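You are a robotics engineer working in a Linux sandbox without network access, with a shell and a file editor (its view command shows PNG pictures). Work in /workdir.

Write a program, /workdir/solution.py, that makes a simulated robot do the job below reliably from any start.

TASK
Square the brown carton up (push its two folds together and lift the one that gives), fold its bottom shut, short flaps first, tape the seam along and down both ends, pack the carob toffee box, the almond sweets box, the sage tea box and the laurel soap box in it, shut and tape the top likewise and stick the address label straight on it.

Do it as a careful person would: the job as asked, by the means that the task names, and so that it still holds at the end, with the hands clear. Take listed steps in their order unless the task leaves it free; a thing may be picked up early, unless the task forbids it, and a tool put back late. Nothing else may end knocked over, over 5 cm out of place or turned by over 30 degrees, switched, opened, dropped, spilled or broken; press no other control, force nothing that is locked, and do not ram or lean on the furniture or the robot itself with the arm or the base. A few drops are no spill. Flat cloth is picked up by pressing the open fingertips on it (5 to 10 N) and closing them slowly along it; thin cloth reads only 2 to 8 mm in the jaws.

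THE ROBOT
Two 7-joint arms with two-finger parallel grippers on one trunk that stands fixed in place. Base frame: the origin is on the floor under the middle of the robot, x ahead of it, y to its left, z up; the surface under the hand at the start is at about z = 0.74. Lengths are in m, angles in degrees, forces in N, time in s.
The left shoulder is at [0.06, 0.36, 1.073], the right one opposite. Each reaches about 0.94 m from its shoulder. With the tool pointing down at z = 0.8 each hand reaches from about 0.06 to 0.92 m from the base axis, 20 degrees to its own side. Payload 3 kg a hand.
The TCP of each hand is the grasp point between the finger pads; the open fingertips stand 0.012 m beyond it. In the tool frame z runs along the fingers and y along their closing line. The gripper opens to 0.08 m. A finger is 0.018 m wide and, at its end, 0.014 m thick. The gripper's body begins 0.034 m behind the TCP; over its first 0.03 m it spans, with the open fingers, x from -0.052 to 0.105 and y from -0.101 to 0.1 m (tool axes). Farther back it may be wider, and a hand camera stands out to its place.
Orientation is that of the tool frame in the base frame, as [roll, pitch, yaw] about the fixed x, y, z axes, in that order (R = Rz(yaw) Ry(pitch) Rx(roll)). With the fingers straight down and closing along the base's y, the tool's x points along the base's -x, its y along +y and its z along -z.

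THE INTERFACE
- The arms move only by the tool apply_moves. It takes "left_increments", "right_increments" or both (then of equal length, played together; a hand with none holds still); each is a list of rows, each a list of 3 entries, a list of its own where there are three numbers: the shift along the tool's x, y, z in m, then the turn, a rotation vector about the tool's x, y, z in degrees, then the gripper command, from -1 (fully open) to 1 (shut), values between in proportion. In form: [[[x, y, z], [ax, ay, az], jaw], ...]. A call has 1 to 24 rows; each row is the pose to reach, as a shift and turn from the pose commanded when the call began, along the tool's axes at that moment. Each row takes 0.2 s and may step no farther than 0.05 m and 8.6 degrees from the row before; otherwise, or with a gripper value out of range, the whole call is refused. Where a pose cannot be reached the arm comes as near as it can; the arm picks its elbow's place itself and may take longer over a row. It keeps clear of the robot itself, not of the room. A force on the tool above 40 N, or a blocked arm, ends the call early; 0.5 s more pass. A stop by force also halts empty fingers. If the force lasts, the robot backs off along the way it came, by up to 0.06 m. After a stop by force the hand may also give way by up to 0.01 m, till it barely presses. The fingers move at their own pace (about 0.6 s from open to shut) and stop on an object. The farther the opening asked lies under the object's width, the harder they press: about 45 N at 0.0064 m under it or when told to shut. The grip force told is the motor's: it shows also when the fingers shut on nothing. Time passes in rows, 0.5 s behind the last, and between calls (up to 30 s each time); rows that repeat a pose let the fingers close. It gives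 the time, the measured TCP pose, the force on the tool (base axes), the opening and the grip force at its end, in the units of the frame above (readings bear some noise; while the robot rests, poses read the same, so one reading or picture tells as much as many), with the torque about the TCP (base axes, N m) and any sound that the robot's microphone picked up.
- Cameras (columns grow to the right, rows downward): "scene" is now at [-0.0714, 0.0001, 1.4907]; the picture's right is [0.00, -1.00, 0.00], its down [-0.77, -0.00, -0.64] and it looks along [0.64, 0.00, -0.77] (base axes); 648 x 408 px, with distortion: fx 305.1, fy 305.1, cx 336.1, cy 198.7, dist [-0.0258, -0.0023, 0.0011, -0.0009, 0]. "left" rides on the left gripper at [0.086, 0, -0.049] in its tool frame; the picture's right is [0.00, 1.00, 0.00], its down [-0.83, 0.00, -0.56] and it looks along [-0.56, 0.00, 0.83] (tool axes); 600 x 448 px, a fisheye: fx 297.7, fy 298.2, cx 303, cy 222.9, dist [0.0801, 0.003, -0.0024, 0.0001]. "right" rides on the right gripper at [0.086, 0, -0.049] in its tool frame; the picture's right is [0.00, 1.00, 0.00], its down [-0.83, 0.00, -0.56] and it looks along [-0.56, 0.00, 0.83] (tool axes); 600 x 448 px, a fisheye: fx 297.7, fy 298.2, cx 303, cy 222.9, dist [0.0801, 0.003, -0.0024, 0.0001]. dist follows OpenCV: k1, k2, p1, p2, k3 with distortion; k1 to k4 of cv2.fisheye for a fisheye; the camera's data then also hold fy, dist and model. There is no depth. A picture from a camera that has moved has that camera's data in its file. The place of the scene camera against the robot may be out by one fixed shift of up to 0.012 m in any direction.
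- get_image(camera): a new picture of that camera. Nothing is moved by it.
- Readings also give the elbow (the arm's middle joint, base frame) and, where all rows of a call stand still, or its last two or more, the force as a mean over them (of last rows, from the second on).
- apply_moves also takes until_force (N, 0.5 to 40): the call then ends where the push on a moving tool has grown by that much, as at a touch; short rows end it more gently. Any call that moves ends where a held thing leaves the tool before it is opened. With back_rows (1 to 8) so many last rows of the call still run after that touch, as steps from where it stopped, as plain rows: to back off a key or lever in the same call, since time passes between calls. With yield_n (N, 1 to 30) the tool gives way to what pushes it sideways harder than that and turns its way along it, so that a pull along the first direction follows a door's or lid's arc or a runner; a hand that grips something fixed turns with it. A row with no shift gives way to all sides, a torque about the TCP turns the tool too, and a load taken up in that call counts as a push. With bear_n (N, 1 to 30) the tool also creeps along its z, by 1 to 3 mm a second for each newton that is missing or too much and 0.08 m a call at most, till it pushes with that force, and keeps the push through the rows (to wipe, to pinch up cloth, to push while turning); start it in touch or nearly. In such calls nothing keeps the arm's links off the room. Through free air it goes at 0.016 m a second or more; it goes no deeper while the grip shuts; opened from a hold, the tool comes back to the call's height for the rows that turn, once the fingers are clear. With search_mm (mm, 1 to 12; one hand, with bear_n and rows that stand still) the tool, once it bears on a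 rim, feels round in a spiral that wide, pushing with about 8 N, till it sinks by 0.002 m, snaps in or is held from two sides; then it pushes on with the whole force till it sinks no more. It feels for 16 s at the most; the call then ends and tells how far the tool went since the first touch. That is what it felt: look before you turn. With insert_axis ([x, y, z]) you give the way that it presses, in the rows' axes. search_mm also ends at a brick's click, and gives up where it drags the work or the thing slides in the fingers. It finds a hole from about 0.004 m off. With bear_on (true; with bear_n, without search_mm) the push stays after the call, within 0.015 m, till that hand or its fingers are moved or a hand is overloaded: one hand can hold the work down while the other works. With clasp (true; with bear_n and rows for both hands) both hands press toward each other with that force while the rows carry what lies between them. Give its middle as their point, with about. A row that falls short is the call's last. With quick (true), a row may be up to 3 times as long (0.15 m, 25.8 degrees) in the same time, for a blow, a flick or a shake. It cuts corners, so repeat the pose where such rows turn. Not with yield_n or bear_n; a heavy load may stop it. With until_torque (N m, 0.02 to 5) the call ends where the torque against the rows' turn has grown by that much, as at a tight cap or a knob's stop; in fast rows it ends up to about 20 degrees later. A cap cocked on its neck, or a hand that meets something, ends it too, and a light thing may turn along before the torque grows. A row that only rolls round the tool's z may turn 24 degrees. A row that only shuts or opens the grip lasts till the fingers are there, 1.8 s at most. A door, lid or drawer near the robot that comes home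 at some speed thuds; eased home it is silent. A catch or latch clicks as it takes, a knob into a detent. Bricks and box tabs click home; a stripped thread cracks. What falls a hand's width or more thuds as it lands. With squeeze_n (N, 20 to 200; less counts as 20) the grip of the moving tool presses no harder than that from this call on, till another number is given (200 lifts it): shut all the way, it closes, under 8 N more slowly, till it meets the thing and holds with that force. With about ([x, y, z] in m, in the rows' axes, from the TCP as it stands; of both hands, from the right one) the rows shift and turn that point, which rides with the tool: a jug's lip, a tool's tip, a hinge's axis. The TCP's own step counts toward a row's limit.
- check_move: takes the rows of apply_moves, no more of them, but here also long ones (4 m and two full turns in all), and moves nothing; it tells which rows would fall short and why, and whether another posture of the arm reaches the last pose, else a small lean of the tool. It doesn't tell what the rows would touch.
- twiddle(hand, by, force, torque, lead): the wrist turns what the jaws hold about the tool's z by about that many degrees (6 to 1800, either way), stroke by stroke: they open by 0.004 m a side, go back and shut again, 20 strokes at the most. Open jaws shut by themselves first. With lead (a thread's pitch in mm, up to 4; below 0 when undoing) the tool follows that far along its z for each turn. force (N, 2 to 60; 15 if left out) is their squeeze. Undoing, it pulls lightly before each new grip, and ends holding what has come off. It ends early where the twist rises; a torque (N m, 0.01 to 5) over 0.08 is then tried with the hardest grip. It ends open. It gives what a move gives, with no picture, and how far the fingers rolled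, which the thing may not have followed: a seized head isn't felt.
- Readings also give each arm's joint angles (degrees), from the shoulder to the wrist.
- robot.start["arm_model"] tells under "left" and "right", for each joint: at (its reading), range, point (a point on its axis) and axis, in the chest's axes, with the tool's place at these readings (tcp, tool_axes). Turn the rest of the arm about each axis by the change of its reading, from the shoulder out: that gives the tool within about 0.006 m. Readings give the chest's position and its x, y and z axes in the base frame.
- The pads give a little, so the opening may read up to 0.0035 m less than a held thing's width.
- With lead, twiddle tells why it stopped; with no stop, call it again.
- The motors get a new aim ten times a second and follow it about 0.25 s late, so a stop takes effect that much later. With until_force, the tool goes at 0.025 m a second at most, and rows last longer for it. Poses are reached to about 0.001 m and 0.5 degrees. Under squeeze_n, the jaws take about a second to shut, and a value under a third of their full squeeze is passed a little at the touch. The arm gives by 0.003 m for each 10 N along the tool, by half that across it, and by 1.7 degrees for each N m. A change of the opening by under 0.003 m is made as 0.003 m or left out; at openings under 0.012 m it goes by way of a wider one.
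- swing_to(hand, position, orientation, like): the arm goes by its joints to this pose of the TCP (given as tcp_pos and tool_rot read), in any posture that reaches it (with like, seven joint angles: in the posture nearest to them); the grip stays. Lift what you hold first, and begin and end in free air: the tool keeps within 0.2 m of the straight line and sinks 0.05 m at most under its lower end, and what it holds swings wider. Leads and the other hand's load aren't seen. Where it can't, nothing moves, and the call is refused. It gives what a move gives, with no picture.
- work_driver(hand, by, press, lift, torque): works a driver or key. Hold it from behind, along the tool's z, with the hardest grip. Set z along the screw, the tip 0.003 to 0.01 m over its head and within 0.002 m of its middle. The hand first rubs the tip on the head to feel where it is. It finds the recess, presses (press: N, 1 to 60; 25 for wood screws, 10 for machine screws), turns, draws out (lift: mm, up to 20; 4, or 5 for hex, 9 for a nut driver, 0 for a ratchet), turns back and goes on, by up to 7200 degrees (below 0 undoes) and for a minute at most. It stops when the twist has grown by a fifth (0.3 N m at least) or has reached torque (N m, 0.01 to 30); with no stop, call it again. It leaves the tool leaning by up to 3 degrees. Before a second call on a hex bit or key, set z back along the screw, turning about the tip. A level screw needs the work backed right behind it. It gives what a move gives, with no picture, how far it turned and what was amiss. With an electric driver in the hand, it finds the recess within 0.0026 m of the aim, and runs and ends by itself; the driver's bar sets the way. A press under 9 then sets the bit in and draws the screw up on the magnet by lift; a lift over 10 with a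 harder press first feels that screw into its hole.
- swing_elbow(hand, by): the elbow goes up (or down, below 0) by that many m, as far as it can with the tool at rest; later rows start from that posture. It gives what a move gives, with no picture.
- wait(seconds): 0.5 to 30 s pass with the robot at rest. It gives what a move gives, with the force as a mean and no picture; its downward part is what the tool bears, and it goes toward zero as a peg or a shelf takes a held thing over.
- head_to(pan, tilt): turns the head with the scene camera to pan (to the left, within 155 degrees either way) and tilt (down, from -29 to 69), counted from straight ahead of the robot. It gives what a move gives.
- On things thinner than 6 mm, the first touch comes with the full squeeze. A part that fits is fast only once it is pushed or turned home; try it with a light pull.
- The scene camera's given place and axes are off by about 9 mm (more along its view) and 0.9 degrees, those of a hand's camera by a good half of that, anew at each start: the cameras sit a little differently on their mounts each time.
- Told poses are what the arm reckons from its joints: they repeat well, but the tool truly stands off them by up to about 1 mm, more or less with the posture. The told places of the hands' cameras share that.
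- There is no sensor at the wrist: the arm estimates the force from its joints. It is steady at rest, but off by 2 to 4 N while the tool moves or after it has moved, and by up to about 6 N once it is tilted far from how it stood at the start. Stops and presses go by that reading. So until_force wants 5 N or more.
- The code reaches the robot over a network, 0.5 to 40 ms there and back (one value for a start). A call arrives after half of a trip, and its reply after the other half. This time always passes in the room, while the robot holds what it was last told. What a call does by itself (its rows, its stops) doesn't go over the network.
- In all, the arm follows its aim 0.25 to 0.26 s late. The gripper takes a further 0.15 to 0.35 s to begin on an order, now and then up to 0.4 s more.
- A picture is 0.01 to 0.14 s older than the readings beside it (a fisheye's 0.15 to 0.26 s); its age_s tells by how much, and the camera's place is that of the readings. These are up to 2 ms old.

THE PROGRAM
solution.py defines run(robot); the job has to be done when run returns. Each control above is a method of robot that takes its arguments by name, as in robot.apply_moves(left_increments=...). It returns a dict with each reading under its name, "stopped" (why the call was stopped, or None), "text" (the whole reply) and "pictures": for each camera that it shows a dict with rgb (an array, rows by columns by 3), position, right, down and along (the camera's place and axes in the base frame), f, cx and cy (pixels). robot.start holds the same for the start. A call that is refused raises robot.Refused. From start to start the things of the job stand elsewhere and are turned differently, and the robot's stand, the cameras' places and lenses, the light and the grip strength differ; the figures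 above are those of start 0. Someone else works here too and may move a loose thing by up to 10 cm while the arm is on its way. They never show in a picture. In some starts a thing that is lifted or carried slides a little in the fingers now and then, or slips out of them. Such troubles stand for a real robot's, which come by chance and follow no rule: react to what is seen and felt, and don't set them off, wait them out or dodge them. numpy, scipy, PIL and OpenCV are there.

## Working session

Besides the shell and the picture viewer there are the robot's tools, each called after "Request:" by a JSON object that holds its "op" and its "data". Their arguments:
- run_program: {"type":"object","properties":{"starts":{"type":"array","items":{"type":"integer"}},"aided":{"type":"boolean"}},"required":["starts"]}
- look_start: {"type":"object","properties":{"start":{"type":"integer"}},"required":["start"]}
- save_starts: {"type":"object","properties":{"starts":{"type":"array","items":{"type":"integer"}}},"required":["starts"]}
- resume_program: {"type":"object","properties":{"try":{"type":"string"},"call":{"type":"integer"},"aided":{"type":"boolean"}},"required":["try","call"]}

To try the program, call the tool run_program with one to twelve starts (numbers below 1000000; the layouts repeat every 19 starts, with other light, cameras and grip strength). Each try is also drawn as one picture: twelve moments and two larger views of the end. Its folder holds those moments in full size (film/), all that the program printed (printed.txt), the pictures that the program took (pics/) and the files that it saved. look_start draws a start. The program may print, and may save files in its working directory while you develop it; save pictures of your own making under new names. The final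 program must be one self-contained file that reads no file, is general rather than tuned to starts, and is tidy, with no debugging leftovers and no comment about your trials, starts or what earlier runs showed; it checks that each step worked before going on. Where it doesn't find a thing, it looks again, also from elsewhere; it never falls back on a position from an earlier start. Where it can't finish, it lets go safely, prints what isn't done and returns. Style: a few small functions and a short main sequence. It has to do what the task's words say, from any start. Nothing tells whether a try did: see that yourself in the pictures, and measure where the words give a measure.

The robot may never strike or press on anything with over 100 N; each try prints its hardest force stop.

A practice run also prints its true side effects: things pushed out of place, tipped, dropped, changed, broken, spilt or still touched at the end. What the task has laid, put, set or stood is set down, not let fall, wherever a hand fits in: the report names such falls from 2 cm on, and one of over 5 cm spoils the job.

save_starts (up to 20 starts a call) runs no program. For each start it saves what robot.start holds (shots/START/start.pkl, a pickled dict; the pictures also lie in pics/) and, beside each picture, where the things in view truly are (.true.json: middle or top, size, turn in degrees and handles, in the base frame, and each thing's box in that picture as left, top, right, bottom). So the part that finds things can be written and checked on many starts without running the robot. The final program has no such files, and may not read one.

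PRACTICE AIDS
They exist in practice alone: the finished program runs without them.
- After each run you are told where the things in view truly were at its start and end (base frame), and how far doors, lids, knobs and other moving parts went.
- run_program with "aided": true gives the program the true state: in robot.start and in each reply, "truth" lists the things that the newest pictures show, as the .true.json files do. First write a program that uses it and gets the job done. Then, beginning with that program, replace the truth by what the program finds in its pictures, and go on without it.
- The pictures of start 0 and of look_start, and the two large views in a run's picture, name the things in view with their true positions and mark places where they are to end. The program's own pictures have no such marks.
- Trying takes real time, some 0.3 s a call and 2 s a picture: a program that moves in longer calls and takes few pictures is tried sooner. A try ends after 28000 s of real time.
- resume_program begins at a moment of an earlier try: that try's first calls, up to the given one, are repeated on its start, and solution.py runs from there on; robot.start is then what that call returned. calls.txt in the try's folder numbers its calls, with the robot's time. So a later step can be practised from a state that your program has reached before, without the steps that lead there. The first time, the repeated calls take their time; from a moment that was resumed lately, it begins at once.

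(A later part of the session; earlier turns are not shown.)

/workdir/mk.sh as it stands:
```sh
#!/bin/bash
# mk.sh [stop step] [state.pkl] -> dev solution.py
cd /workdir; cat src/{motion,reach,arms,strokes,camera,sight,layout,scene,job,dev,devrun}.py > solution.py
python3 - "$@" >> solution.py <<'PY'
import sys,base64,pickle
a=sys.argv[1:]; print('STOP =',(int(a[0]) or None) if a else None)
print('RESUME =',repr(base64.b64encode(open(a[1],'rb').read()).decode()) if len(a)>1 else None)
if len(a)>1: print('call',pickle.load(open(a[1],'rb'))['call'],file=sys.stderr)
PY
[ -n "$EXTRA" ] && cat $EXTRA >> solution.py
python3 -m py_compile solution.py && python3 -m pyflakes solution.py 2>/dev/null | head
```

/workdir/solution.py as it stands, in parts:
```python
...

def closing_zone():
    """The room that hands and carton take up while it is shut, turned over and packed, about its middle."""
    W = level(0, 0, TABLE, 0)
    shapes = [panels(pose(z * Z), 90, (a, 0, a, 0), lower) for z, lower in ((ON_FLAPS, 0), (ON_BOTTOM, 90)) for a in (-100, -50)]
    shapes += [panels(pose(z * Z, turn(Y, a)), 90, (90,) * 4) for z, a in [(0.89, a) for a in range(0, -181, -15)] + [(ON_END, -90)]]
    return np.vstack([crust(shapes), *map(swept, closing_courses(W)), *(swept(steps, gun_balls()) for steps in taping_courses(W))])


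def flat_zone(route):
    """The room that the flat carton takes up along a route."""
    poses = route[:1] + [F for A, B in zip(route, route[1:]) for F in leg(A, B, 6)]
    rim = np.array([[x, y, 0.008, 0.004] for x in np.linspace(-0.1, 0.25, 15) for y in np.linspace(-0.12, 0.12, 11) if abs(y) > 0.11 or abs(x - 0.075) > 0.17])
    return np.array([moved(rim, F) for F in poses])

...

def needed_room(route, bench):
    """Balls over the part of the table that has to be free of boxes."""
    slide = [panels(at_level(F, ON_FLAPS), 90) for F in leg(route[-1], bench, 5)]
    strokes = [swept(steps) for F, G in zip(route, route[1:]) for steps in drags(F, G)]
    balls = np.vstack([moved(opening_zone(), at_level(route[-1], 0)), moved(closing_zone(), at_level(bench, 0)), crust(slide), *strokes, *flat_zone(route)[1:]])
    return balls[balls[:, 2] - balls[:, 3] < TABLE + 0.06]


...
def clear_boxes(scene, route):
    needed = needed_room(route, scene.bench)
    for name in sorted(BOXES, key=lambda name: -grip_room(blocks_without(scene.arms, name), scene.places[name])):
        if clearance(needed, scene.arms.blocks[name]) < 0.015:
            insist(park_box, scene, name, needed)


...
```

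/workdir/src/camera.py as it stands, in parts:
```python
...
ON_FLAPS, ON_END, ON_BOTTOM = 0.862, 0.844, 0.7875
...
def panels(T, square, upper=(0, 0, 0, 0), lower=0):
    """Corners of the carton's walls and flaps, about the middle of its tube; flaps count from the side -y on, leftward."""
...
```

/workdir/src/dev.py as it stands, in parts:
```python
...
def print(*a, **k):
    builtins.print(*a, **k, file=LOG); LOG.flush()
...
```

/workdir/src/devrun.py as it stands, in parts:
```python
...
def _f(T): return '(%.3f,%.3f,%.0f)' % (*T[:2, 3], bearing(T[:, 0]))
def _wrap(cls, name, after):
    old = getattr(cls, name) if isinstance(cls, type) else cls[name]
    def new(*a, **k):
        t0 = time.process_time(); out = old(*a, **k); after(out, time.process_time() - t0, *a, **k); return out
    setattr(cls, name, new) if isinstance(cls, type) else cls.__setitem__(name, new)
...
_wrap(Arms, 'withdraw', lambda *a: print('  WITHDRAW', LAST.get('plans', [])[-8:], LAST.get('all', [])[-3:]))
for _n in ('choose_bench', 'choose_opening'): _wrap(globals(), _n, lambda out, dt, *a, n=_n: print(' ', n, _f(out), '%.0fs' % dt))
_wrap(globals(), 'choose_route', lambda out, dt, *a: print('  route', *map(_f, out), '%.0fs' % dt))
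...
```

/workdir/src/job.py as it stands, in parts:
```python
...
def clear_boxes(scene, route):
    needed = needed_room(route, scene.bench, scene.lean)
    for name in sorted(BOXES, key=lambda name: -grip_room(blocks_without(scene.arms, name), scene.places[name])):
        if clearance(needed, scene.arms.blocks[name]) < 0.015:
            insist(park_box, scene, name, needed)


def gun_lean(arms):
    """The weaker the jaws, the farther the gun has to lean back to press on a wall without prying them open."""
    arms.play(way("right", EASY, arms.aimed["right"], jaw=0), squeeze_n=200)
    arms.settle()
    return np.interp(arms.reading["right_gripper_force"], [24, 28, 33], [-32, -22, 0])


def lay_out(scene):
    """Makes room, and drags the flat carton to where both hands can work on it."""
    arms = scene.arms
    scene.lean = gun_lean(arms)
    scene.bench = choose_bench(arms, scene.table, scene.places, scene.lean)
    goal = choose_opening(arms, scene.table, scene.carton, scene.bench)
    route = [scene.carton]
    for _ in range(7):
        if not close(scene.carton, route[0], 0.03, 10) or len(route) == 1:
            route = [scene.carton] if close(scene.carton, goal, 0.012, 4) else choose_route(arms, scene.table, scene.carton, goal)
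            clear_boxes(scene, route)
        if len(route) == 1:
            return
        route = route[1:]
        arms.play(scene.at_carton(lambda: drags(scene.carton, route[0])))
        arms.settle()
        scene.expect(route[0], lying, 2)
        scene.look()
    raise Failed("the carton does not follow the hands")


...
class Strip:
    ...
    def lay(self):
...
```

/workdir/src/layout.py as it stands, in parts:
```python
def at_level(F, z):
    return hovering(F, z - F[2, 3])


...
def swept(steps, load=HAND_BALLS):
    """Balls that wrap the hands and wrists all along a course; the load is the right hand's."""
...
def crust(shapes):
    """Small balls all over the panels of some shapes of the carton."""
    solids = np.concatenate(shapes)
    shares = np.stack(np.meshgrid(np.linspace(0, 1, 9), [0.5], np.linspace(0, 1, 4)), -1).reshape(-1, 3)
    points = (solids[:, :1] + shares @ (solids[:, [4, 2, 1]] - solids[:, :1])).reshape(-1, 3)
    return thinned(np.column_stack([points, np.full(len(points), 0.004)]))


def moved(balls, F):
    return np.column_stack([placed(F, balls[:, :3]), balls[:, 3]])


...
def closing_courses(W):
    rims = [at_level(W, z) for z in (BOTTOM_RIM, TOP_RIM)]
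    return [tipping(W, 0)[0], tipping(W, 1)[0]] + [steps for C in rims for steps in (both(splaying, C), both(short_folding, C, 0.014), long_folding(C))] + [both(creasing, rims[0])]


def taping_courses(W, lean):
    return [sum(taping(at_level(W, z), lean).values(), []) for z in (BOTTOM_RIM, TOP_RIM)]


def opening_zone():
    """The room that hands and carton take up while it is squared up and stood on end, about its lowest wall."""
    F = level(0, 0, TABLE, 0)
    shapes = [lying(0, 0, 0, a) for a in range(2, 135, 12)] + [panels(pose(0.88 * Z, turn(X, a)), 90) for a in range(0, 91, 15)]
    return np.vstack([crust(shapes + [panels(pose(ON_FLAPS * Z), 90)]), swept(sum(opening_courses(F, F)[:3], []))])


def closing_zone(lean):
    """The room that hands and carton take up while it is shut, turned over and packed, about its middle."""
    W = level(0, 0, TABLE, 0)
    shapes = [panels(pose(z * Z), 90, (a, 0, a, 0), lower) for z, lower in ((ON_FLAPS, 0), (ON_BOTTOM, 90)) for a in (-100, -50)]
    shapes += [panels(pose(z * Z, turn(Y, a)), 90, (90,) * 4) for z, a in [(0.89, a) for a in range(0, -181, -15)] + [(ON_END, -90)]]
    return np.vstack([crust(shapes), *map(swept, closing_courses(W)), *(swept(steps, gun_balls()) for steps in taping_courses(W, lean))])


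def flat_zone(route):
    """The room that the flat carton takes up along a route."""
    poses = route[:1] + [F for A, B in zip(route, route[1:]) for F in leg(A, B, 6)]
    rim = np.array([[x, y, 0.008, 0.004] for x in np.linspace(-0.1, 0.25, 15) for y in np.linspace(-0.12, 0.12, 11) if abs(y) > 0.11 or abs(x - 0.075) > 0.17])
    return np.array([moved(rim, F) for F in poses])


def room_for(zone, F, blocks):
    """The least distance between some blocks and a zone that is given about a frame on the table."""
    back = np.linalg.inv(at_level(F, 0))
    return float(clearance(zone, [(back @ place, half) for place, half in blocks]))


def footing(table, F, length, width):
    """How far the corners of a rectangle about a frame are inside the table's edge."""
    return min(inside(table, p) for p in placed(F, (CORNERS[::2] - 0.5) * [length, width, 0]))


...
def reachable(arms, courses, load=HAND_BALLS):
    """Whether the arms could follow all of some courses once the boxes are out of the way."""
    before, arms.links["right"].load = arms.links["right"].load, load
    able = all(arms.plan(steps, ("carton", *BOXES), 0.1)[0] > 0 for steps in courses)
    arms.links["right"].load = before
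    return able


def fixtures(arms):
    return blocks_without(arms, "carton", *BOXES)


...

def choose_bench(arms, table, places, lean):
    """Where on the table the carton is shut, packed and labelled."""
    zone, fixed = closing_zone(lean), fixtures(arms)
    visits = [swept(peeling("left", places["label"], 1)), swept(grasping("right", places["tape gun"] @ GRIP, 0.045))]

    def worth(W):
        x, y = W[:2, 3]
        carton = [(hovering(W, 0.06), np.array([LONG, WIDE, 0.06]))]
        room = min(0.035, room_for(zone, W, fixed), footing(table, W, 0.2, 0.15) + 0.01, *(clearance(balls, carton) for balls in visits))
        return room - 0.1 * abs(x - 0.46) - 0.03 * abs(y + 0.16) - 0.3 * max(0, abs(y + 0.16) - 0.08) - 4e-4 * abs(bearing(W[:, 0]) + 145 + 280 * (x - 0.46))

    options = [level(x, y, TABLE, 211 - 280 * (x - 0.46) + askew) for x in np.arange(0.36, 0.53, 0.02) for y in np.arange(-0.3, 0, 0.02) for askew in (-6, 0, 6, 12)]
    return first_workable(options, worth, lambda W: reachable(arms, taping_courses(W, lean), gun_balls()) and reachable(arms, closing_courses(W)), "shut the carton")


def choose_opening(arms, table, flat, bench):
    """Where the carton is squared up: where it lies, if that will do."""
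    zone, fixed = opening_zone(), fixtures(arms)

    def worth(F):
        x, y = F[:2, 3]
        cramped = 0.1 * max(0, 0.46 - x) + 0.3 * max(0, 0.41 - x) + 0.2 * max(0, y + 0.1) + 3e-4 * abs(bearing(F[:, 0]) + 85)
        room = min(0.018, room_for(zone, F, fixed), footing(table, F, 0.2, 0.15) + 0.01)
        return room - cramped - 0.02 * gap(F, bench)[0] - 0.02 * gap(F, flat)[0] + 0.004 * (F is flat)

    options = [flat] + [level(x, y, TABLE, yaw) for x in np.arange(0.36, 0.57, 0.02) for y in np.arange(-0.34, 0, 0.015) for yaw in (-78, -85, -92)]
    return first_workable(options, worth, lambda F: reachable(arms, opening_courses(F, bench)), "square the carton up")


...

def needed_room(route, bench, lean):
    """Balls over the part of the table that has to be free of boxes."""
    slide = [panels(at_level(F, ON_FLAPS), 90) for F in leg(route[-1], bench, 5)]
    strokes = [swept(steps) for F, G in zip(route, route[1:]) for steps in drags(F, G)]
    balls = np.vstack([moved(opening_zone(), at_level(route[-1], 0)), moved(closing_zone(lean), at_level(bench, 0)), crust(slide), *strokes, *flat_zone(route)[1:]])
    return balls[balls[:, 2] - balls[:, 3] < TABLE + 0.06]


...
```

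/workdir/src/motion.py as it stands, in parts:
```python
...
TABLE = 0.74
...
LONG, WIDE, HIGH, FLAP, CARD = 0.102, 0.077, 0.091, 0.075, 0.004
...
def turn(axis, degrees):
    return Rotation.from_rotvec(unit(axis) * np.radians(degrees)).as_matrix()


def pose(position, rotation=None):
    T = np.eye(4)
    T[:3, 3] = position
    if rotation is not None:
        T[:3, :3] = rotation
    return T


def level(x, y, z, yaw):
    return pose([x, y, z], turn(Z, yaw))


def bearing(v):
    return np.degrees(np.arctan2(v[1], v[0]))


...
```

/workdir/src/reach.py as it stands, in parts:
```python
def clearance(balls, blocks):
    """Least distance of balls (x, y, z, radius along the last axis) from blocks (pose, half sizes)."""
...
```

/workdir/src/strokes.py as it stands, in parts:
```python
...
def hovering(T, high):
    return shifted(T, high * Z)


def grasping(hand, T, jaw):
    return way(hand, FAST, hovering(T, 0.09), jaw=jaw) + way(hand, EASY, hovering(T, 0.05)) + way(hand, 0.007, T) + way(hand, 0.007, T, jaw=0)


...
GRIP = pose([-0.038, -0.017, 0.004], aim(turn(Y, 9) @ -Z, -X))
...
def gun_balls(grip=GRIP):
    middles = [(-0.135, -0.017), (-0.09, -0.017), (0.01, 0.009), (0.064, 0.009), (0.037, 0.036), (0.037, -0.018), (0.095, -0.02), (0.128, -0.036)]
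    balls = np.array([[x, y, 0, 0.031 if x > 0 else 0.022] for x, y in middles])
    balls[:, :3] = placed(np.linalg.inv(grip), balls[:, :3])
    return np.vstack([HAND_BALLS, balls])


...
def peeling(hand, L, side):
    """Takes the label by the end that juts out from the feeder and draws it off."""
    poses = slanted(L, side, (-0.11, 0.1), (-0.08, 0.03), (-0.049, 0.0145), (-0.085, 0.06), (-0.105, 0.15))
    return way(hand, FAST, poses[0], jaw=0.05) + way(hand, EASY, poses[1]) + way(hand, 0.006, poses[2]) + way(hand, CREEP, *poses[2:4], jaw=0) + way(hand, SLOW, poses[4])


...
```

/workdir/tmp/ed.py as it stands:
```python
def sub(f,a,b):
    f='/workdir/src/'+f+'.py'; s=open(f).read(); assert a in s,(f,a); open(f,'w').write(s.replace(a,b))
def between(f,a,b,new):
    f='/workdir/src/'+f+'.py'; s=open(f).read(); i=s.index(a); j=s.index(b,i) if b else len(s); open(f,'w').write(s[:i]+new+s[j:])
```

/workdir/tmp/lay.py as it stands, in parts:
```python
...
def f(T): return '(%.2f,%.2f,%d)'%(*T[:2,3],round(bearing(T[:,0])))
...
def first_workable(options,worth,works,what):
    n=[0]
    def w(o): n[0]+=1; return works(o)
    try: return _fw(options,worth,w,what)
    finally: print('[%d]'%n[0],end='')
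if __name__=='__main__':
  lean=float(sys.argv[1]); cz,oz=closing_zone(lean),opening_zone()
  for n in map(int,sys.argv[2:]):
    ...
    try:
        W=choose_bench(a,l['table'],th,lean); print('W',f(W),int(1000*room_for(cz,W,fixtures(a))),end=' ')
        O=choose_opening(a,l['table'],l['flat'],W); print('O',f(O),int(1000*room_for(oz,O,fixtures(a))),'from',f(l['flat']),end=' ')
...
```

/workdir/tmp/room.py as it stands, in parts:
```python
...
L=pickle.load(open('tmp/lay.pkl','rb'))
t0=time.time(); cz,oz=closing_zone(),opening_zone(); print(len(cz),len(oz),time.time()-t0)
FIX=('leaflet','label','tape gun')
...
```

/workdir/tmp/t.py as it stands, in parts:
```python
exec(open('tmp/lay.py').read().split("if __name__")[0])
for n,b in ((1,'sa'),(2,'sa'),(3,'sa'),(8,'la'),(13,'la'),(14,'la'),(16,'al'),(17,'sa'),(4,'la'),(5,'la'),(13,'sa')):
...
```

```bash
cd /workdir && python3 - <<'E'
exec(open('tmp/ed.py').read())
between('layout','def closing_zone(lean)','def flat_zone','''def closing_zone():
    """The room that hands and carton take up while it is shut, turned over and packed, about its middle."""
    W = level(0, 0, TABLE, 0)
    shapes = [panels(pose(z * Z), 90, (a, 0, a, 0), lower) for z, lower in ((ON_FLAPS, 0), (ON_BOTTOM, 90)) for a in (-100, -50)]
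    shapes += [panels(pose(z * Z, turn(Y, a)), 90, (90,) * 4) for z, a in [(0.89, a) for a in range(0, -181, -15)] + [(ON_END, -90)]]
    return np.vstack([crust(shapes), *map(swept, closing_courses(W))])


def taping_zone(lean):
    return np.vstack([swept(steps, gun_balls()) for steps in taping_courses(level(0, 0, TABLE, 0), lean)])


''')
between('layout','def choose_bench','def choose_opening','''def choose_bench(arms, table, places, wanted):
    """Where on the table the carton is shut, packed and labelled, and how much of the wanted lean the tape gun can have there."""
    zone, fixed = closing_zone(), fixtures(arms)
    zones = {lean: taping_zone(lean) for lean in np.linspace(wanted, 0, 1 + int(np.ceil(-wanted / 11)))}
    visits = [swept(peeling("left", places["label"], 1)), swept(grasping("right", places["tape gun"] @ GRIP, 0.045))]

    def worth(option):
        W, lean, room = option
        x, y = W[:2, 3]
        awkward = 0.1 * abs(x - 0.46) + 0.3 * max(0, 0.4 - x) + 0.03 * abs(y + 0.17) + 0.3 * max(0, abs(y + 0.17) - 0.08)
        return min(room, room_for(zones[lean], W, fixed)) - awkward - 4e-4 * abs(bearing(W[:, 0]) + 145 + 280 * (x - 0.46)) - 0.001 * lean

    def room_at(W):
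        carton = [(hovering(W, 0.06), np.array([LONG, WIDE, 0.06]))]
        return min(0.03, room_for(zone, W, fixed), footing(table, W, 0.2, 0.15) + 0.01, *(clearance(balls, carton) for balls in visits))

    def works(option):
        return reachable(arms, closing_courses(option[0])) and reachable(arms, taping_courses(*option[:2]), gun_balls())

    benches = [level(x, y, TABLE, 211 - 280 * (x - 0.46) + askew) for x in np.arange(0.36, 0.53, 0.02) for y in np.arange(-0.3, 0, 0.02) for askew in (-6, 0, 6, 12)]
    options = [(W, lean, room) for W, room in zip(benches, map(room_at, benches)) for lean in zones]
    return first_workable(options, worth, works, "shut the carton")[:2]


''')
sub('layout',"moved(closing_zone(lean), at_level(bench, 0))","moved(closing_zone(), at_level(bench, 0))")
sub('layout',"def needed_room(route, bench, lean):","def needed_room(route, bench):")
sub('job',"needed_room(route, scene.bench, scene.lean)","needed_room(route, scene.bench)")
sub('job',"""    scene.lean = gun_lean(arms)
    scene.bench = choose_bench(arms, scene.table, scene.places, scene.lean)
""","""    scene.bench, scene.lean = choose_bench(arms, scene.table, scene.places, gun_lean(arms))
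""")
sub('devrun',"for _n in ('choose_bench', 'choose_opening'): _wrap","_wrap(globals(), 'choose_bench', lambda out, dt, *a: print('  bench', _f(out[0]), 'lean %.0f of %.0f' % (out[1], a[-1]), '%.0fs' % dt))\nfor _n in ('choose_opening',): _wrap")
s=open('tmp/lay.py').read()
s=s.replace("cz,oz=closing_zone(lean),opening_zone()","cz,oz=closing_zone(),opening_zone()").replace("W=choose_bench(a,l['table'],th,lean); print('W',f(W),int(1000*room_for(cz,W,fixtures(a))),end=' ')","W,ln=choose_bench(a,l['table'],th,lean); print('W',f(W),'lean',ln,int(1000*room_for(cz,W,fixtures(a))),int(1000*room_for(taping_zone(ln),W,fixtures(a))),end=' ')")
open('tmp/lay.py','w').write(s)
E
cat tmp/ed.py; python3 - <<'E'
exec(open('/workdir/tmp/lib.py').read())
z=taping_zone(-30); print(len(z), (z[:,2]-z[:,3]).min()); low=z[z[:,2]-z[:,3]<.8]; print(low[:,:2].min(0),low[:,:2].max(0))
E
export OMP_NUM_THREADS=1; (timeout 560 python3 tmp/lay.py -30 2 3 4 5 8 > tmp/l0.txt 2>&1 &) ; timeout 560 python3 tmp/lay.py -30 9 11 15 16 17 > tmp/l1.txt 2>&1; cat tmp/l0.txt tmp/l1.txt
```

```text
def sub(f,a,b):
    f='/workdir/src/'+f+'.py'; s=open(f).read(); assert a in s,(f,a); open(f,'w').write(s.replace(a,b))
def between(f,a,b,new):
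    f='/workdir/src/'+f+'.py'; s=open(f).read(); i=s.index(a); j=s.index(b,i) if b else len(s); open(f,'w').write(s[:i]+new+s[j:])
3444 0.7556243556529821
[-0.2661 -0.    ] [0.1385 0.    ]
2 [1]W (0.40,-0.18,-138) lean -10.0 60 30 [2]O (0.38,-0.16,-78) 14 from (0.41,-0.17,-90) 33s
3 [1]W (0.38,-0.22,-121) lean -10.0 45 29 [1]O (0.38,-0.16,-78) 14 from (0.41,-0.17,-90) 28s
4 [2]W (0.38,-0.18,-127) lean -20.0 45 26 [1]O (0.38,-0.11,-78) 15 from (0.41,-0.12,-90) 29s
5 [9]W (0.38,-0.14,-115) lean -20.0 42 24 [1]O (0.42,-0.13,-78) 24 from (0.36,-0.21,-68) 43s
8 [1]W (0.40,-0.18,-120) lean -10.0 46 29 [1]O (0.42,-0.14,-85) 20 from (0.48,-0.14,-119) 29s
9 [1]W (0.40,-0.10,-126) lean -10.0 39 29 [1]O (0.42,-0.02,-85) 17 from (0.39,-0.11,-72) 29s
11 [3]W (0.44,-0.20,-149) lean -10.0 36 23 [1]O (0.40,-0.13,-78) 19 from (0.36,-0.21,-4) 34s
15 [12]W (0.46,-0.26,-155) lean -10.0 21 17 [1]O (0.40,-0.25,-85) 19 from (0.39,-0.27,-105) 46s
16 [1]W (0.42,-0.20,-144) lean -10.0 28 29 [1]O (0.46,-0.11,-85) 24 from (0.42,-0.18,21) 28s
17 [8]W (0.38,-0.18,-115) lean -30.0 8 10 [5]O (0.38,-0.28,-78) 18 from (0.45,-0.28,-10) 59s
```

```bash
cd /workdir && ./mk.sh 0 && cat lg.sh
```

```text
#!/bin/bash
# lg.sh start [grep-v pattern] : log of the latest run of a start
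cd /workdir; d=$(ls -d runs/*_start$1 | tail -1); sed -E "s/ [bflr][bt]-?0\.[0-9]//g; s/ (bw|rw)[0-9.]+//g; s/ apply//; s/0\.([0-9]{3})/.\1/g" $d/log.txt | grep -vE '^#[0-9]+ (pic|[0-9]+s (wait|head_))'
```

Request:
{"op": "run_program", "data": {"starts": [0,3,5,10,13,8], "aided": true}}

```text
start 0: the program ran to its end; ended at 175 s after 102 calls; force stops 1, the hardest at 40 N; side effects: none; picture: runs/064_start0/film.png
truly, at the start (base frame, m): brown carton middle [0.557, -0.233, 0.742], turned -113.0 degrees; carob toffee box middle [0.452, -0.058, 0.756], turned -88.0 degrees; brown carton inside top [0.52, -0.218, 0.818], turned -113.0 degrees; almond sweets box middle [0.396, 0.173, 0.758], turned 113.0 degrees; sage tea box middle [0.393, 0.041, 0.76], turned 93.0 degrees; laurel soap box middle [0.5, 0.209, 0.755], turned 101.0 degrees; address label middle [0.648, 0.0, 0.815], turned -116.0 degrees; brown carton back top flap middle [0.576, -0.404, 0.751], turned to 0.0 degrees (shut 90.0, open 0.0); brown carton back wall middle [0.499, -0.371, 0.751], turned to 178.0 degrees (shut 90.0, open 0.0); brown carton front top flap middle [0.634, -0.266, 0.742], turned to 0.0 degrees (shut 90.0, open 0.0); brown carton left top flap middle [0.64, -0.241, 0.748], turned to 0.0 degrees (shut 90.0, open 0.0); brown carton back bottom flap middle [0.421, -0.339, 0.751], turned to 0.0 degrees (shut 90.0, open 0.0); label feeder middle [0.671, -0.011, 0.777], turned -116.0 degrees; brown carton left wall middle [0.567, -0.21, 0.748], turned to 2.0 degrees (shut 90.0, open 0.0); brown carton front bottom flap middle [0.48, -0.2, 0.742], turned to 0.0 degrees (shut 90.0, open 0.0); brown carton left bottom flap middle [0.493, -0.179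, 0.748], turned to 0.0 degrees (shut 90.0, open 0.0)
truly, at the end (base frame, m): brown carton middle [0.48, -0.266, 0.742], turned -85.0 degrees; carob toffee box middle [0.5, 0.079, 0.756], turned 1.0 degrees; brown carton inside top [0.441, -0.27, 0.818], turned -85.0 degrees; almond sweets box middle [0.396, 0.173, 0.758], turned 113.0 degrees; sage tea box middle [0.393, 0.041, 0.76], turned 93.0 degrees; laurel soap box middle [0.5, 0.209, 0.755], turned 101.0 degrees; address label middle [0.648, 0.0, 0.815], turned -116.0 degrees; brown carton left wall middle [0.478, -0.241, 0.748], turned to 2.0 degrees (shut 90.0, open 0.0); brown carton back wall middle [0.495, -0.415, 0.751], turned to 178.0 degrees (shut 90.0, open 0.0); red tape gun middle [0.545, -0.635, 0.769], turned -8.0 degrees; brown carton left top flap middle [0.558, -0.233, 0.748], turned to 0.0 degrees (shut 90.0, open 0.0); brown carton left bottom flap middle [0.399, -0.248, 0.748], turned to 0.0 degrees (shut 90.0, open 0.0); brown carton back top flap middle [0.578, -0.407, 0.751], turned to 0.0 degrees (shut 90.0, open 0.0); brown carton back bottom flap middle [0.411, -0.423, 0.751], turned to 0.0 degrees (shut 90.0, open 0.0); brown carton front top flap middle [0.564, -0.258, 0.742], turned to 0.0 degrees (shut 90.0, open 0.0); brown carton front bottom flap middle [0.397, -0.274, 0.742], turned to 0.1 degrees (shut 90.0, open 0.0)
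truly, parts that move: brown carton back top flap turns from 90 (shut) to 0 (open) degrees: 0 at the start, 0 to 0 on the way, 0 at the end; brown carton back wall turns from 90 (shut) to 0 (open) degrees: 178 at the start, 178 to 178 on the way, 178 at the end; brown carton front top flap turns from 90 (shut) to 0 (open) degrees: 0 at the start, 0 to 0 on the way, 0 at the end; brown carton left top flap turns from 90 (shut) to 0 (open) degrees: 0 at the start, 0 to 0 on the way, 0 at the end; brown carton back bottom flap turns from 90 (shut) to 0 (open) degrees: 0 at the start, 0 to 0 on the way, 0 at the end; brown carton left wall turns from 90 (shut) to 0 (open) degrees: 2 at the start, 2 to 2 on the way, 2 at the end; brown carton front bottom flap turns from 90 (shut) to 0 (open) degrees: 0 at the start, 0 to 0.1 on the way, 0.1 at the end; brown carton left bottom flap turns from 90 (shut) to 0 (open) degrees: 0 at the start, 0 to 0 on the way, 0 at the end
in square_up Failed('a move was stopped (stopped in row 3 (left hand): the force on the tool passed its limit at 40 N (the readings are from after the stop); the commanded pose is now the measured one)')

start 3: the program ran to its end; ended at 578 s after 372 calls; force stops 0; side effects: none; picture: runs/064_start3/film.png
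truly, at the start (base frame, m): brown carton middle [0.405, -0.175, 0.742], turned -90.0 degrees; carob toffee box middle [0.282, -0.033, 0.756], turned -5.0 degrees; brown carton inside top [0.365, -0.175, 0.818], turned -90.0 degrees; almond sweets box middle [0.29, 0.152, 0.758], turned -76.0 degrees; sage tea box middle [0.442, 0.012, 0.76], turned -52.0 degrees; laurel soap box middle [0.468, 0.212, 0.755], turned -92.0 degrees; address label middle [0.535, 0.08, 0.815], turned -90.0 degrees; brown carton back wall middle [0.405, -0.325, 0.751], turned to 178.0 degrees (shut 90.0, open 0.0); brown carton back top flap middle [0.489, -0.325, 0.751], turned to 0.0 degrees (shut 90.0, open 0.0); brown carton back bottom flap middle [0.321, -0.325, 0.751], turned to 0.0 degrees (shut 90.0, open 0.0); label feeder middle [0.561, 0.08, 0.777], turned -90.0 degrees; brown carton front top flap middle [0.489, -0.175, 0.742], turned to 0.0 degrees (shut 90.0, open 0.0); brown carton left wall middle [0.405, -0.15, 0.748], turned to 2.0 degrees (shut 90.0, open 0.0); brown carton left top flap middle [0.485, -0.15, 0.748], turned to 0.0 degrees (shut 90.0, open 0.0); brown carton front bottom flap middle [0.321, -0.175, 0.742], turned to 0.0 degrees (shut 90.0, open 0.0); brown carton left bottom flap middle [0.325, -0.15, 0.748], turned to 0.0 degrees (shut 90.0, open 0.0)
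truly, at the end (base frame, m): brown carton middle [0.347, -0.112, 0.861], turned -134.0 degrees; carob toffee box middle [0.443, 0.34, 0.756], turned 0.0 degrees; brown carton inside top [0.401, -0.166, 0.901], turned -134.0 degrees; almond sweets box middle [0.359, 0.179, 0.758], turned -180.0 degrees; sage tea box middle [0.582, 0.279, 0.76], turned 0.0 degrees; laurel soap box middle [0.468, 0.212, 0.755], turned -92.0 degrees; address label middle [0.535, 0.08, 0.815], turned -90.0 degrees; brown carton left bottom flap middle [0.443, -0.121, 0.903], turned to 90.0 degrees (shut 90.0, open 0.0); red tape gun middle [0.437, -0.596, 0.77], turned 11.0 degrees; brown carton front bottom flap middle [0.374, -0.139, 0.907], turned to 90.3 degrees (shut 90.0, open 0.0); brown carton back bottom flap middle [0.424, -0.197, 0.907], turned to 90.3 degrees (shut 90.0, open 0.0); brown carton left wall middle [0.471, -0.095, 0.861], turned to 87.4 degrees (shut 90.0, open 0.0); brown carton right bottom flap middle [0.356, -0.215, 0.903], turned to 90.0 degrees (shut 90.0, open 0.0); brown carton back wall middle [0.452, -0.224, 0.861], turned to 92.6 degrees (shut 90.0, open 0.0); brown carton right wall middle [0.328, -0.241, 0.861], turned to 87.4 degrees (shut 90.0, open 0.0); brown carton left top flap middle [0.471, -0.095, 0.782], turned to 0.0 degrees (shut 90.0, open 0.0)
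truly, parts that move: brown carton back wall turns from 90 (shut) to 0 (open) degrees: 178 at the start, 46.7 to 178 on the way, 92.6 at the end; brown carton back top flap turns from 90 (shut) to 0 (open) degrees: 0 at the start, -0.9 to 8.4 on the way, 0.7 at the end; brown carton back bottom flap turns from 90 (shut) to 0 (open) degrees: 0 at the start, -45.7 to 90.3 on the way, 90.3 at the end; brown carton front top flap turns from 90 (shut) to 0 (open) degrees: 0 at the start, -3.3 to 1.9 on the way, 0 at the end; brown carton left wall turns from 90 (shut) to 0 (open) degrees: 2 at the start, 2 to 133.3 on the way, 87.4 at the end; brown carton left top flap turns from 90 (shut) to 0 (open) degrees: 0 at the start, 0 to 0 on the way, 0 at the end; brown carton front bottom flap turns from 90 (shut) to 0 (open) degrees: 0 at the start, -45.3 to 90.3 on the way, 90.3 at the end; brown carton left bottom flap turns from 90 (shut) to 0 (open) degrees: 0 at the start, -0.5 to 107.6 on the way, 90 at the end
in tape Failed('a move was stopped (stopped in row 5 (right hand): the held thing left the tool; the commanded pose is now the measured one)')

start 5: the program ran to its end; ended at 143 s after 80 calls; force stops 0; side effects: none; picture: runs/064_start5/film.png
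truly, at the start (base frame, m): brown carton middle [0.362, -0.209, 0.742], turned -68.0 degrees; carob toffee box middle [0.306, 0.054, 0.756], turned 44.0 degrees; brown carton inside top [0.326, -0.223, 0.818], turned -68.0 degrees; almond sweets box middle [0.49, 0.23, 0.758], turned 71.0 degrees; sage tea box middle [0.429, -0.015, 0.76], turned 95.0 degrees; laurel soap box middle [0.456, 0.093, 0.755], turned 122.0 degrees; address label middle [0.593, 0.069, 0.815], turned -79.0 degrees; label feeder middle [0.619, 0.074, 0.777], turned -79.0 degrees; brown carton back top flap middle [0.496, -0.316, 0.751], turned to 0.0 degrees (shut 90.0, open 0.0); brown carton back wall middle [0.419, -0.348, 0.751], turned to 178.0 degrees (shut 90.0, open 0.0); brown carton front top flap middle [0.44, -0.177, 0.742], turned to 0.0 degrees (shut 90.0, open 0.0); brown carton left top flap middle [0.427, -0.155, 0.748], turned to 0.0 degrees (shut 90.0, open 0.0); brown carton left wall middle [0.353, -0.185, 0.748], turned to 2.0 degrees (shut 90.0, open 0.0); brown carton back bottom flap middle [0.341, -0.379, 0.751], turned to 0.0 degrees (shut 90.0, open 0.0); red tape gun middle [0.459, -0.529, 0.769], turned 6.0 degrees; brown carton front bottom flap middle [0.285, -0.24, 0.742], turned to 0.0 degrees (shut 90.0, open 0.0)
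truly, at the end (base frame, m): brown carton middle [0.362, -0.209, 0.742], turned -68.0 degrees; carob toffee box middle [0.382, 0.239, 0.756], turned 0.0 degrees; brown carton inside top [0.326, -0.223, 0.818], turned -68.0 degrees; almond sweets box middle [0.49, 0.23, 0.758], turned 71.0 degrees; sage tea box middle [0.429, -0.015, 0.76], turned 95.0 degrees; laurel soap box middle [0.456, 0.093, 0.755], turned 122.0 degrees; address label middle [0.593, 0.069, 0.815], turned -79.0 degrees; label feeder middle [0.619, 0.074, 0.777], turned -79.0 degrees
truly, parts that move: brown carton back top flap turns from 90 (shut) to 0 (open) degrees: 0 at the start, 0 to 0 on the way, 0 at the end; brown carton back wall turns from 90 (shut) to 0 (open) degrees: 178 at the start, 178 to 178 on the way, 178 at the end; brown carton front top flap turns from 90 (shut) to 0 (open) degrees: 0 at the start, 0 to 0 on the way, 0 at the end; brown carton left top flap turns from 90 (shut) to 0 (open) degrees: 0 at the start, 0 to 0 on the way, 0 at the end; brown carton left wall turns from 90 (shut) to 0 (open) degrees: 2 at the start, 2 to 2 on the way, 2 at the end; brown carton back bottom flap turns from 90 (shut) to 0 (open) degrees: 0 at the start, 0 to 0 on the way, 0 at the end; brown carton front bottom flap turns from 90 (shut) to 0 (open) degrees: 0 at the start, 0 to 0 on the way, 0 at the end; brown carton left bottom flap turns from 90 (shut) to 0 (open) degrees: 0 at the start, 0 to 0 on the way, 0 at the end
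in lay_out Failed('a move was stopped (fell short)')

start 10: the program ran to its end; ended at 270 s after 164 calls; force stops 1, the hardest at 40 N; side effects: none; picture: runs/064_start10/film.png
truly, at the start (base frame, m): brown carton middle [0.416, -0.182, 0.742], turned -20.0 degrees; carob toffee box middle [0.502, 0.068, 0.756], turned -11.0 degrees; brown carton inside top [0.403, -0.219, 0.818], turned -20.0 degrees; almond sweets box middle [0.393, 0.173, 0.758], turned -2.0 degrees; sage tea box middle [0.381, 0.028, 0.76], turned -57.0 degrees; laurel soap box middle [0.513, 0.166, 0.755], turned 71.0 degrees; address label middle [0.631, 0.048, 0.815], turned -74.0 degrees; brown carton back bottom flap middle [0.528, -0.313, 0.751], turned to 0.0 degrees (shut 90.0, open 0.0); brown carton front bottom flap middle [0.387, -0.261, 0.742], turned to 0.0 degrees (shut 90.0, open 0.0); label feeder middle [0.656, 0.055, 0.777], turned -74.0 degrees; brown carton left bottom flap middle [0.365, -0.248, 0.748], turned to 0.0 degrees (shut 90.0, open 0.0); brown carton back wall middle [0.557, -0.234, 0.751], turned to 178.0 degrees (shut 90.0, open 0.0); brown carton left wall middle [0.393, -0.173, 0.748], turned to 2.0 degrees (shut 90.0, open 0.0); brown carton left top flap middle [0.421, -0.098, 0.748], turned to 0.0 degrees (shut 90.0, open 0.0); brown carton front top flap middle [0.446, -0.103, 0.742], turned to 0.0 degrees (shut 90.0, open 0.0); red tape gun middle [0.479, -0.515, 0.769], turned -4.0 degrees
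truly, at the end (base frame, m): brown carton middle [0.46, -0.128, 0.742], turned -77.0 degrees; carob toffee box middle [0.462, 0.4, 0.756], turned 0.0 degrees; brown carton inside top [0.421, -0.137, 0.818], turned -77.0 degrees; almond sweets box middle [0.582, 0.282, 0.758], turned 0.0 degrees; sage tea box middle [0.461, 0.28, 0.76], turned 0.0 degrees; laurel soap box middle [0.513, 0.166, 0.755], turned 71.0 degrees; address label middle [0.631, 0.048, 0.815], turned -74.0 degrees; brown carton right wall middle [0.498, -0.293, 0.773], turned to 24.5 degrees (shut 90.0, open 0.0); brown carton left wall middle [0.452, -0.097, 0.777], turned to 24.5 degrees (shut 90.0, open 0.0); brown carton back wall middle [0.491, -0.261, 0.808], turned to 155.5 degrees (shut 90.0, open 0.0); brown carton right bottom flap middle [0.42, -0.311, 0.773], turned to -0.1 degrees (shut 90.0, open 0.0); brown carton right top flap middle [0.576, -0.275, 0.773], turned to -0.1 degrees (shut 90.0, open 0.0); brown carton left top flap middle [0.53, -0.079, 0.776], turned to 0.4 degrees (shut 90.0, open 0.0); brown carton left bottom flap middle [0.375, -0.115, 0.777], turned to 0.0 degrees (shut 90.0, open 0.0); brown carton back bottom flap middle [0.409, -0.28, 0.807], turned to 0.5 degrees (shut 90.0, open 0.0); brown carton back top flap middle [0.572, -0.242, 0.807], turned to 0.5 degrees (shut 90.0, open 0.0)
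truly, parts that move: brown carton back bottom flap turns from 90 (shut) to 0 (open) degrees: 0 at the start, 0 to 0.6 on the way, 0.5 at the end; brown carton front bottom flap turns from 90 (shut) to 0 (open) degrees: 0 at the start, 0 to 0.1 on the way, 0.1 at the end; brown carton left bottom flap turns from 90 (shut) to 0 (open) degrees: 0 at the start, 0 to 0 on the way, 0 at the end; brown carton back wall turns from 90 (shut) to 0 (open) degrees: 178 at the start, 109 to 178 on the way, 155.5 at the end; brown carton left wall turns from 90 (shut) to 0 (open) degrees: 2 at the start, 2 to 71 on the way, 24.5 at the end; brown carton left top flap turns from 90 (shut) to 0 (open) degrees: 0 at the start, 0 to 0.4 on the way, 0.4 at the end; brown carton front top flap turns from 90 (shut) to 0 (open) degrees: 0 at the start, 0 to 0.1 on the way, 0.1 at the end; brown carton back top flap turns from 90 (shut) to 0 (open) degrees: 0 at the start, 0 to 0.6 on the way, 0.5 at the end
in square_up Failed('a move was stopped (stopped in row 17 (left hand): the force on the tool passed its limit at 40 N (the readings are from after the stop); the commanded pose is now the measured one)')

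start 13: the program ran to its end; ended at 223 s after 136 calls; force stops 1, the hardest at 40 N; side effects: none; picture: runs/064_start13/film.png
truly, at the start (base frame, m): brown carton middle [0.445, -0.181, 0.742], turned -68.0 degrees; carob toffee box middle [0.333, 0.019, 0.756], turned -92.0 degrees; brown carton inside top [0.408, -0.196, 0.818], turned -68.0 degrees; almond sweets box middle [0.386, 0.112, 0.758], turned -11.0 degrees; sage tea box middle [0.476, 0.089, 0.76], turned -80.0 degrees; laurel soap box middle [0.479, 0.218, 0.755], turned 46.0 degrees; address label middle [0.599, 0.181, 0.815], turned -89.0 degrees; brown carton back top flap middle [0.579, -0.288, 0.751], turned to 0.0 degrees (shut 90.0, open 0.0); label feeder middle [0.625, 0.182, 0.777], turned -89.0 degrees; brown carton back wall middle [0.501, -0.32, 0.751], turned to 178.0 degrees (shut 90.0, open 0.0); brown carton front top flap middle [0.523, -0.149, 0.742], turned to 0.0 degrees (shut 90.0, open 0.0); brown carton left top flap middle [0.51, -0.128, 0.748], turned to 0.0 degrees (shut 90.0, open 0.0); brown carton left wall middle [0.436, -0.158, 0.748], turned to 2.0 degrees (shut 90.0, open 0.0); brown carton back bottom flap middle [0.424, -0.351, 0.751], turned to 0.0 degrees (shut 90.0, open 0.0); brown carton front bottom flap middle [0.367, -0.212, 0.742], turned to 0.0 degrees (shut 90.0, open 0.0); brown carton left bottom flap middle [0.361, -0.188, 0.748], turned to 0.0 degrees (shut 90.0, open 0.0)
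truly, at the end (base frame, m): brown carton middle [0.461, -0.173, 0.742], turned -85.0 degrees; carob toffee box middle [0.438, 0.34, 0.756], turned 1.0 degrees; brown carton inside top [0.422, -0.177, 0.818], turned -85.0 degrees; almond sweets box middle [0.36, 0.161, 0.758], turned 0.0 degrees; sage tea box middle [0.558, 0.38, 0.76], turned 1.0 degrees; laurel soap box middle [0.479, 0.218, 0.755], turned 46.0 degrees; address label middle [0.599, 0.181, 0.815], turned -89.0 degrees; brown carton left wall middle [0.459, -0.148, 0.748], turned to 2.0 degrees (shut 90.0, open 0.0); brown carton back wall middle [0.474, -0.323, 0.751], turned to 178.0 degrees (shut 90.0, open 0.0); brown carton left bottom flap middle [0.379, -0.155, 0.748], turned to 0.0 degrees (shut 90.0, open 0.0); brown carton left top flap middle [0.538, -0.141, 0.748], turned to 0.1 degrees (shut 90.0, open 0.0); red tape gun middle [0.551, -0.544, 0.769], turned 2.0 degrees; brown carton back top flap middle [0.558, -0.315, 0.751], turned to 0.0 degrees (shut 90.0, open 0.0); brown carton front bottom flap middle [0.378, -0.181, 0.742], turned to 0.1 degrees (shut 90.0, open 0.0); brown carton back bottom flap middle [0.391, -0.33, 0.751], turned to 0.0 degrees (shut 90.0, open 0.0); brown carton front top flap middle [0.545, -0.166, 0.742], turned to 0.0 degrees (shut 90.0, open 0.0)
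truly, parts that move: brown carton back top flap turns from 90 (shut) to 0 (open) degrees: 0 at the start, 0 to 0 on the way, 0 at the end; brown carton back wall turns from 90 (shut) to 0 (open) degrees: 178 at the start, 178 to 178 on the way, 178 at the end; brown carton front top flap turns from 90 (shut) to 0 (open) degrees: 0 at the start, 0 to 0 on the way, 0 at the end; brown carton left top flap turns from 90 (shut) to 0 (open) degrees: 0 at the start, 0 to 0.1 on the way, 0.1 at the end; brown carton left wall turns from 90 (shut) to 0 (open) degrees: 2 at the start, 2 to 2 on the way, 2 at the end; brown carton back bottom flap turns from 90 (shut) to 0 (open) degrees: 0 at the start, 0 to 0 on the way, 0 at the end; brown carton front bottom flap turns from 90 (shut) to 0 (open) degrees: 0 at the start, 0 to 0.1 on the way, 0.1 at the end; brown carton left bottom flap turns from 90 (shut) to 0 (open) degrees: 0 at the start, 0 to 0 on the way, 0 at the end
in square_up Failed('a move was stopped (stopped in row 3 (left hand): the force on the tool passed its limit at 40 N (the readings are from after the stop); the commanded pose is now the measured one)')

start 8: the program ran to its end; ended at 539 s after 355 calls; force stops 0; side effects: none; picture: runs/064_start8/film.png
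truly, at the start (base frame, m): brown carton middle [0.485, -0.14, 0.742], turned -119.0 degrees; carob toffee box middle [0.36, 0.062, 0.756], turned -75.0 degrees; brown carton inside top [0.451, -0.121, 0.818], turned -119.0 degrees; almond sweets box middle [0.424, 0.171, 0.758], turned 0.0 degrees; sage tea box middle [0.429, 0.303, 0.76], turned -130.0 degrees; laurel soap box middle [0.499, 0.069, 0.755], turned -133.0 degrees; address label middle [0.605, 0.061, 0.815], turned -87.0 degrees; brown carton left top flap middle [0.567, -0.157, 0.748], turned to 0.0 degrees (shut 90.0, open 0.0); brown carton front top flap middle [0.558, -0.181, 0.742], turned to 0.0 degrees (shut 90.0, open 0.0); brown carton left wall middle [0.497, -0.118, 0.748], turned to 2.0 degrees (shut 90.0, open 0.0); brown carton back top flap middle [0.485, -0.312, 0.751], turned to 0.0 degrees (shut 90.0, open 0.0); brown carton back wall middle [0.412, -0.271, 0.751], turned to 178.0 degrees (shut 90.0, open 0.0); leaflet middle [0.81, -0.104, 0.873], turned -91.0 degrees; brown carton left bottom flap middle [0.428, -0.079, 0.748], turned to 0.0 degrees (shut 90.0, open 0.0); brown carton front bottom flap middle [0.412, -0.099, 0.742], turned to 0.0 degrees (shut 90.0, open 0.0); brown carton back bottom flap middle [0.339, -0.23, 0.751], turned to 0.0 degrees (shut 90.0, open 0.0)
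truly, at the end (base frame, m): brown carton middle [0.34, -0.169, 0.861], turned -121.0 degrees; carob toffee box middle [0.54, 0.26, 0.756], turned 0.0 degrees; brown carton inside top [0.406, -0.208, 0.901], turned -121.0 degrees; almond sweets box middle [0.361, 0.2, 0.758], turned 0.0 degrees; sage tea box middle [0.429, 0.303, 0.76], turned -130.0 degrees; laurel soap box middle [0.521, 0.381, 0.755], turned 180.0 degrees; address label middle [0.605, 0.061, 0.815], turned -87.0 degrees; brown carton back bottom flap middle [0.444, -0.238, 0.932], turned to 49.5 degrees (shut 90.0, open 0.0); brown carton right bottom flap middle [0.373, -0.266, 0.904], turned to 88.7 degrees (shut 90.0, open 0.0); brown carton right wall middle [0.352, -0.298, 0.861], turned to 87.5 degrees (shut 90.0, open 0.0); red tape gun middle [0.454, -0.584, 0.767], turned 57.0 degrees; brown carton back wall middle [0.469, -0.253, 0.861], turned to 92.5 degrees (shut 90.0, open 0.0); label feeder middle [0.631, 0.063, 0.777], turned -87.0 degrees; brown carton front bottom flap middle [0.362, -0.182, 0.935], turned to 42.2 degrees (shut 90.0, open 0.0); brown carton right top flap middle [0.352, -0.298, 0.782], turned to -0.0 degrees (shut 90.0, open 0.0); brown carton left bottom flap middle [0.436, -0.155, 0.904], turned to 88.5 degrees (shut 90.0, open 0.0)
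truly, parts that move: brown carton left top flap turns from 90 (shut) to 0 (open) degrees: 0 at the start, 0 to 0 on the way, 0 at the end; brown carton front top flap turns from 90 (shut) to 0 (open) degrees: 0 at the start, -1.7 to 2.3 on the way, 0.6 at the end; brown carton left wall turns from 90 (shut) to 0 (open) degrees: 2 at the start, 2 to 133.5 on the way, 87.5 at the end; brown carton back top flap turns from 90 (shut) to 0 (open) degrees: 0 at the start, -0.2 to 5.8 on the way, 2.1 at the end; brown carton back wall turns from 90 (shut) to 0 (open) degrees: 178 at the start, 46.5 to 178 on the way, 92.5 at the end; brown carton left bottom flap turns from 90 (shut) to 0 (open) degrees: 0 at the start, -0.3 to 107.3 on the way, 88.5 at the end; brown carton front bottom flap turns from 90 (shut) to 0 (open) degrees: 0 at the start, -44.9 to 90.3 on the way, 42.2 at the end; brown carton back bottom flap turns from 90 (shut) to 0 (open) degrees: 0 at the start, -45.1 to 90.3 on the way, 49.5 at the end
in tape Failed('the tape gun is nowhere to be seen')
```

```bash
cd /workdir && for s in 0 13 10 5; do echo == $s; ./lg.sh $s | tail -12 | cut -c1-260; done
```

```text
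== 0
#90 166s swing L[.470 -.139 1.137] F[0.7 0.1 -0.7] w30 lw2.0
#91 168s L[.470 -.140 .874] F[1.2 0.2 0.1] w30 lw2.0
  enter left True dq [0 0 0 0 0 0 0] [ 20  15  34  93  -6  70 -30]
  ready 0 / 1 3.17 r2l2 2s
  look (.481,-.266,-84) [1] sh0.72 err[0 -1] yaw-0.6 tilt0  0s
#96 171s L[.469 -.139 .873] F[0.1 0.6 -0.4] w40 R[.509 -.539 .875] F[-0.9 2.0 1.3] w40 lw2.0
#97 172s L[.469 -.139 .793] F[-0.3 0.6 0.6] w40 R[.508 -.539 .795] F[0.8 0.5 3.8] w40 lw2.0
#98 174s L[.469 -.140 .753] F[-2.0 1.2 2.2] w40 R[.509 -.539 .755] F[-0.9 2.1 3.4] w40 lw2.0
#99 175s L[.470 -.146 .753] F[0.5 1.1 0.0] w40 R[.507 -.531 .755] F[1.6 -0.5 2.4] w40 lw2.0 stopped in row 3 (left hand): the force on the tool passed its limit at 40 N (the readings are from after the stop); the commanded
run:1639 square_up:1353 play:287
['3.64 l0r0'] [0.77, 0.84, 0.83, 0.81, 0.72]
END 102 in square_up Failed('a move was stopped (stopped in row 3 (left hand): the force on the tool passed its limit at 40 N (the readings are from after the stop); the commanded pose is now the measured one)')
== 13
STEP 2 square_up call 123 t 208.3
#124 212s L[.452 -.045 .874] F[-0.2 -0.9 -0.7] w30 lw2.0
#125 217s R[.484 -.446 .875] F[0.3 1.3 -0.7] w30 lw2.0
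  ready 0 / 1 3.52 l0r0 2s
  look (.460,-.173,-84) [4] sh0.72 err[0 1] yaw-0.8 tilt0  0s
#130 219s L[.447 -.047 .873] F[0.5 0.5 0.1] w40 R[.488 -.446 .875] F[1.1 0.8 0.9] w40 lw2.0
#131 221s L[.447 -.047 .793] F[0.4 -1.0 -0.9] w40 R[.489 -.446 .796] F[-0.1 1.2 -1.5] w40 lw2.0
#132 222s L[.447 -.047 .753] F[-0.7 0.2 0.9] w40 R[.488 -.446 .755] F[-0.5 1.4 -1.8] w40 lw2.0
#133 223s L[.447 -.050 .753] F[-0.6 0.8 -0.8] w40 R[.488 -.442 .755] F[1.2 1.3 -1.0] w40 lw2.0 stopped in row 3 (left hand): the force on the tool passed its limit at 40 N (the readings are from after the stop); the commanded
run:1639 square_up:1353 play:287
['3.57 r0l0'] [0.72, 0.84, 0.75, 0.8, 0.72]
END 136 in square_up Failed('a move was stopped (stopped in row 3 (left hand): the force on the tool passed its limit at 40 N (the readings are from after the stop); the commanded pose is now the measured one)')
== 10
#148 251s L[.434 -.020 .756] F[2.0 0.5 0.9] w41 R[.514 -.362 .854] F[-0.3 -0.1 0.0] w40 lw24.4
#149 253s R[.517 -.372 .958] F[-0.1 -0.8 -0.7] w40 lw24.4
  look (.459,-.129,-77) [24] sh0.71 err[1 0] yaw-0.1 tilt0 lw24 1s
#154 259s R[.513 -.358 .898] F[0.6 -1.2 1.1] w40 lw24.4
#155 264s L[.431 -.007 .855] F[0.0 1.0 1.6] w41 lw24.4
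  ready 0 / 1 3.55 r0l1 2s
  look (.459,-.130,-78) [25] sh0.91 err[0 1] yaw0.6 tilt0 lw24 0s
#160 266s L[.432 -.008 .855] F[0.3 0.4 1.2] w41 R[.509 -.359 .900] F[0.9 -1.8 -1.3] w40 lw24.4
#161 270s L[.433 -.013 .755] F[0.6 0.8 1.9] w41 R[.507 -.349 .819] F[0.1 -1.7 -0.6] w40 lw24.5 stopped in row 17 (left hand): the force on the tool passed its limit at 40 N (the readings are from after the stop); the commande
run:1639 square_up:1353 play:287
['3.59 r0l0'] [0.71, 0.71, 0.71, 0.71, 0.91]
END 164 in square_up Failed('a move was stopped (stopped in row 17 (left hand): the force on the tool passed its limit at 40 N (the readings are from after the stop); the commanded pose is now the measured one)')
== 5
  note carob  (.380,.238,180) err[-2 -1] -0.3
#70 130s L[.520 .400 1.160] F[0.2 0.9 0.0] w80 lw2.0
#71 132s R[.380 .240 1.088] F[0.6 -1.6 -2.1] w78  right hand out of reach, approached as far as the arm can: row 6 (row 6: the arm would meet the other arm; short by .015 m and 0.
a move was stopped (fell short); trying again
#73 137s L[.520 .400 1.160] F[-0.3 0.1 -0.4] w80 
#74 138s R[.380 .240 1.089] F[0.6 -1.6 -2.0] w78  right hand out of reach, approached as far as the arm can: row 1 (row 1: the arm would meet the other arm; short by .023 m and 0.
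a move was stopped (fell short); trying again
#76 143s L[.521 .400 1.160] F[-0.5 -0.1 -0.7] w80 
#77 143s R[.380 .240 1.089] F[0.5 -1.6 -2.1] w78  right hand out of reach, approached as far as the arm can: row 1 (row 1: the arm would meet the other arm; short by .024 m and 0.
run:1639 lay_out:1337 clear_boxes:1318 insist:1262 check:1253
['-17.44 l0r2', '-16.94 l0r2', '2.70 l2r0', '2.70 l2r0', '-17.17 l0r0', '-17.17 l0r0', '-1.48 l2r0', '-1.52 l2r0'] [0.79, 0.76, 0.82, 0.77]
END 80 in lay_out Failed('a move was stopped (fell short)')
```

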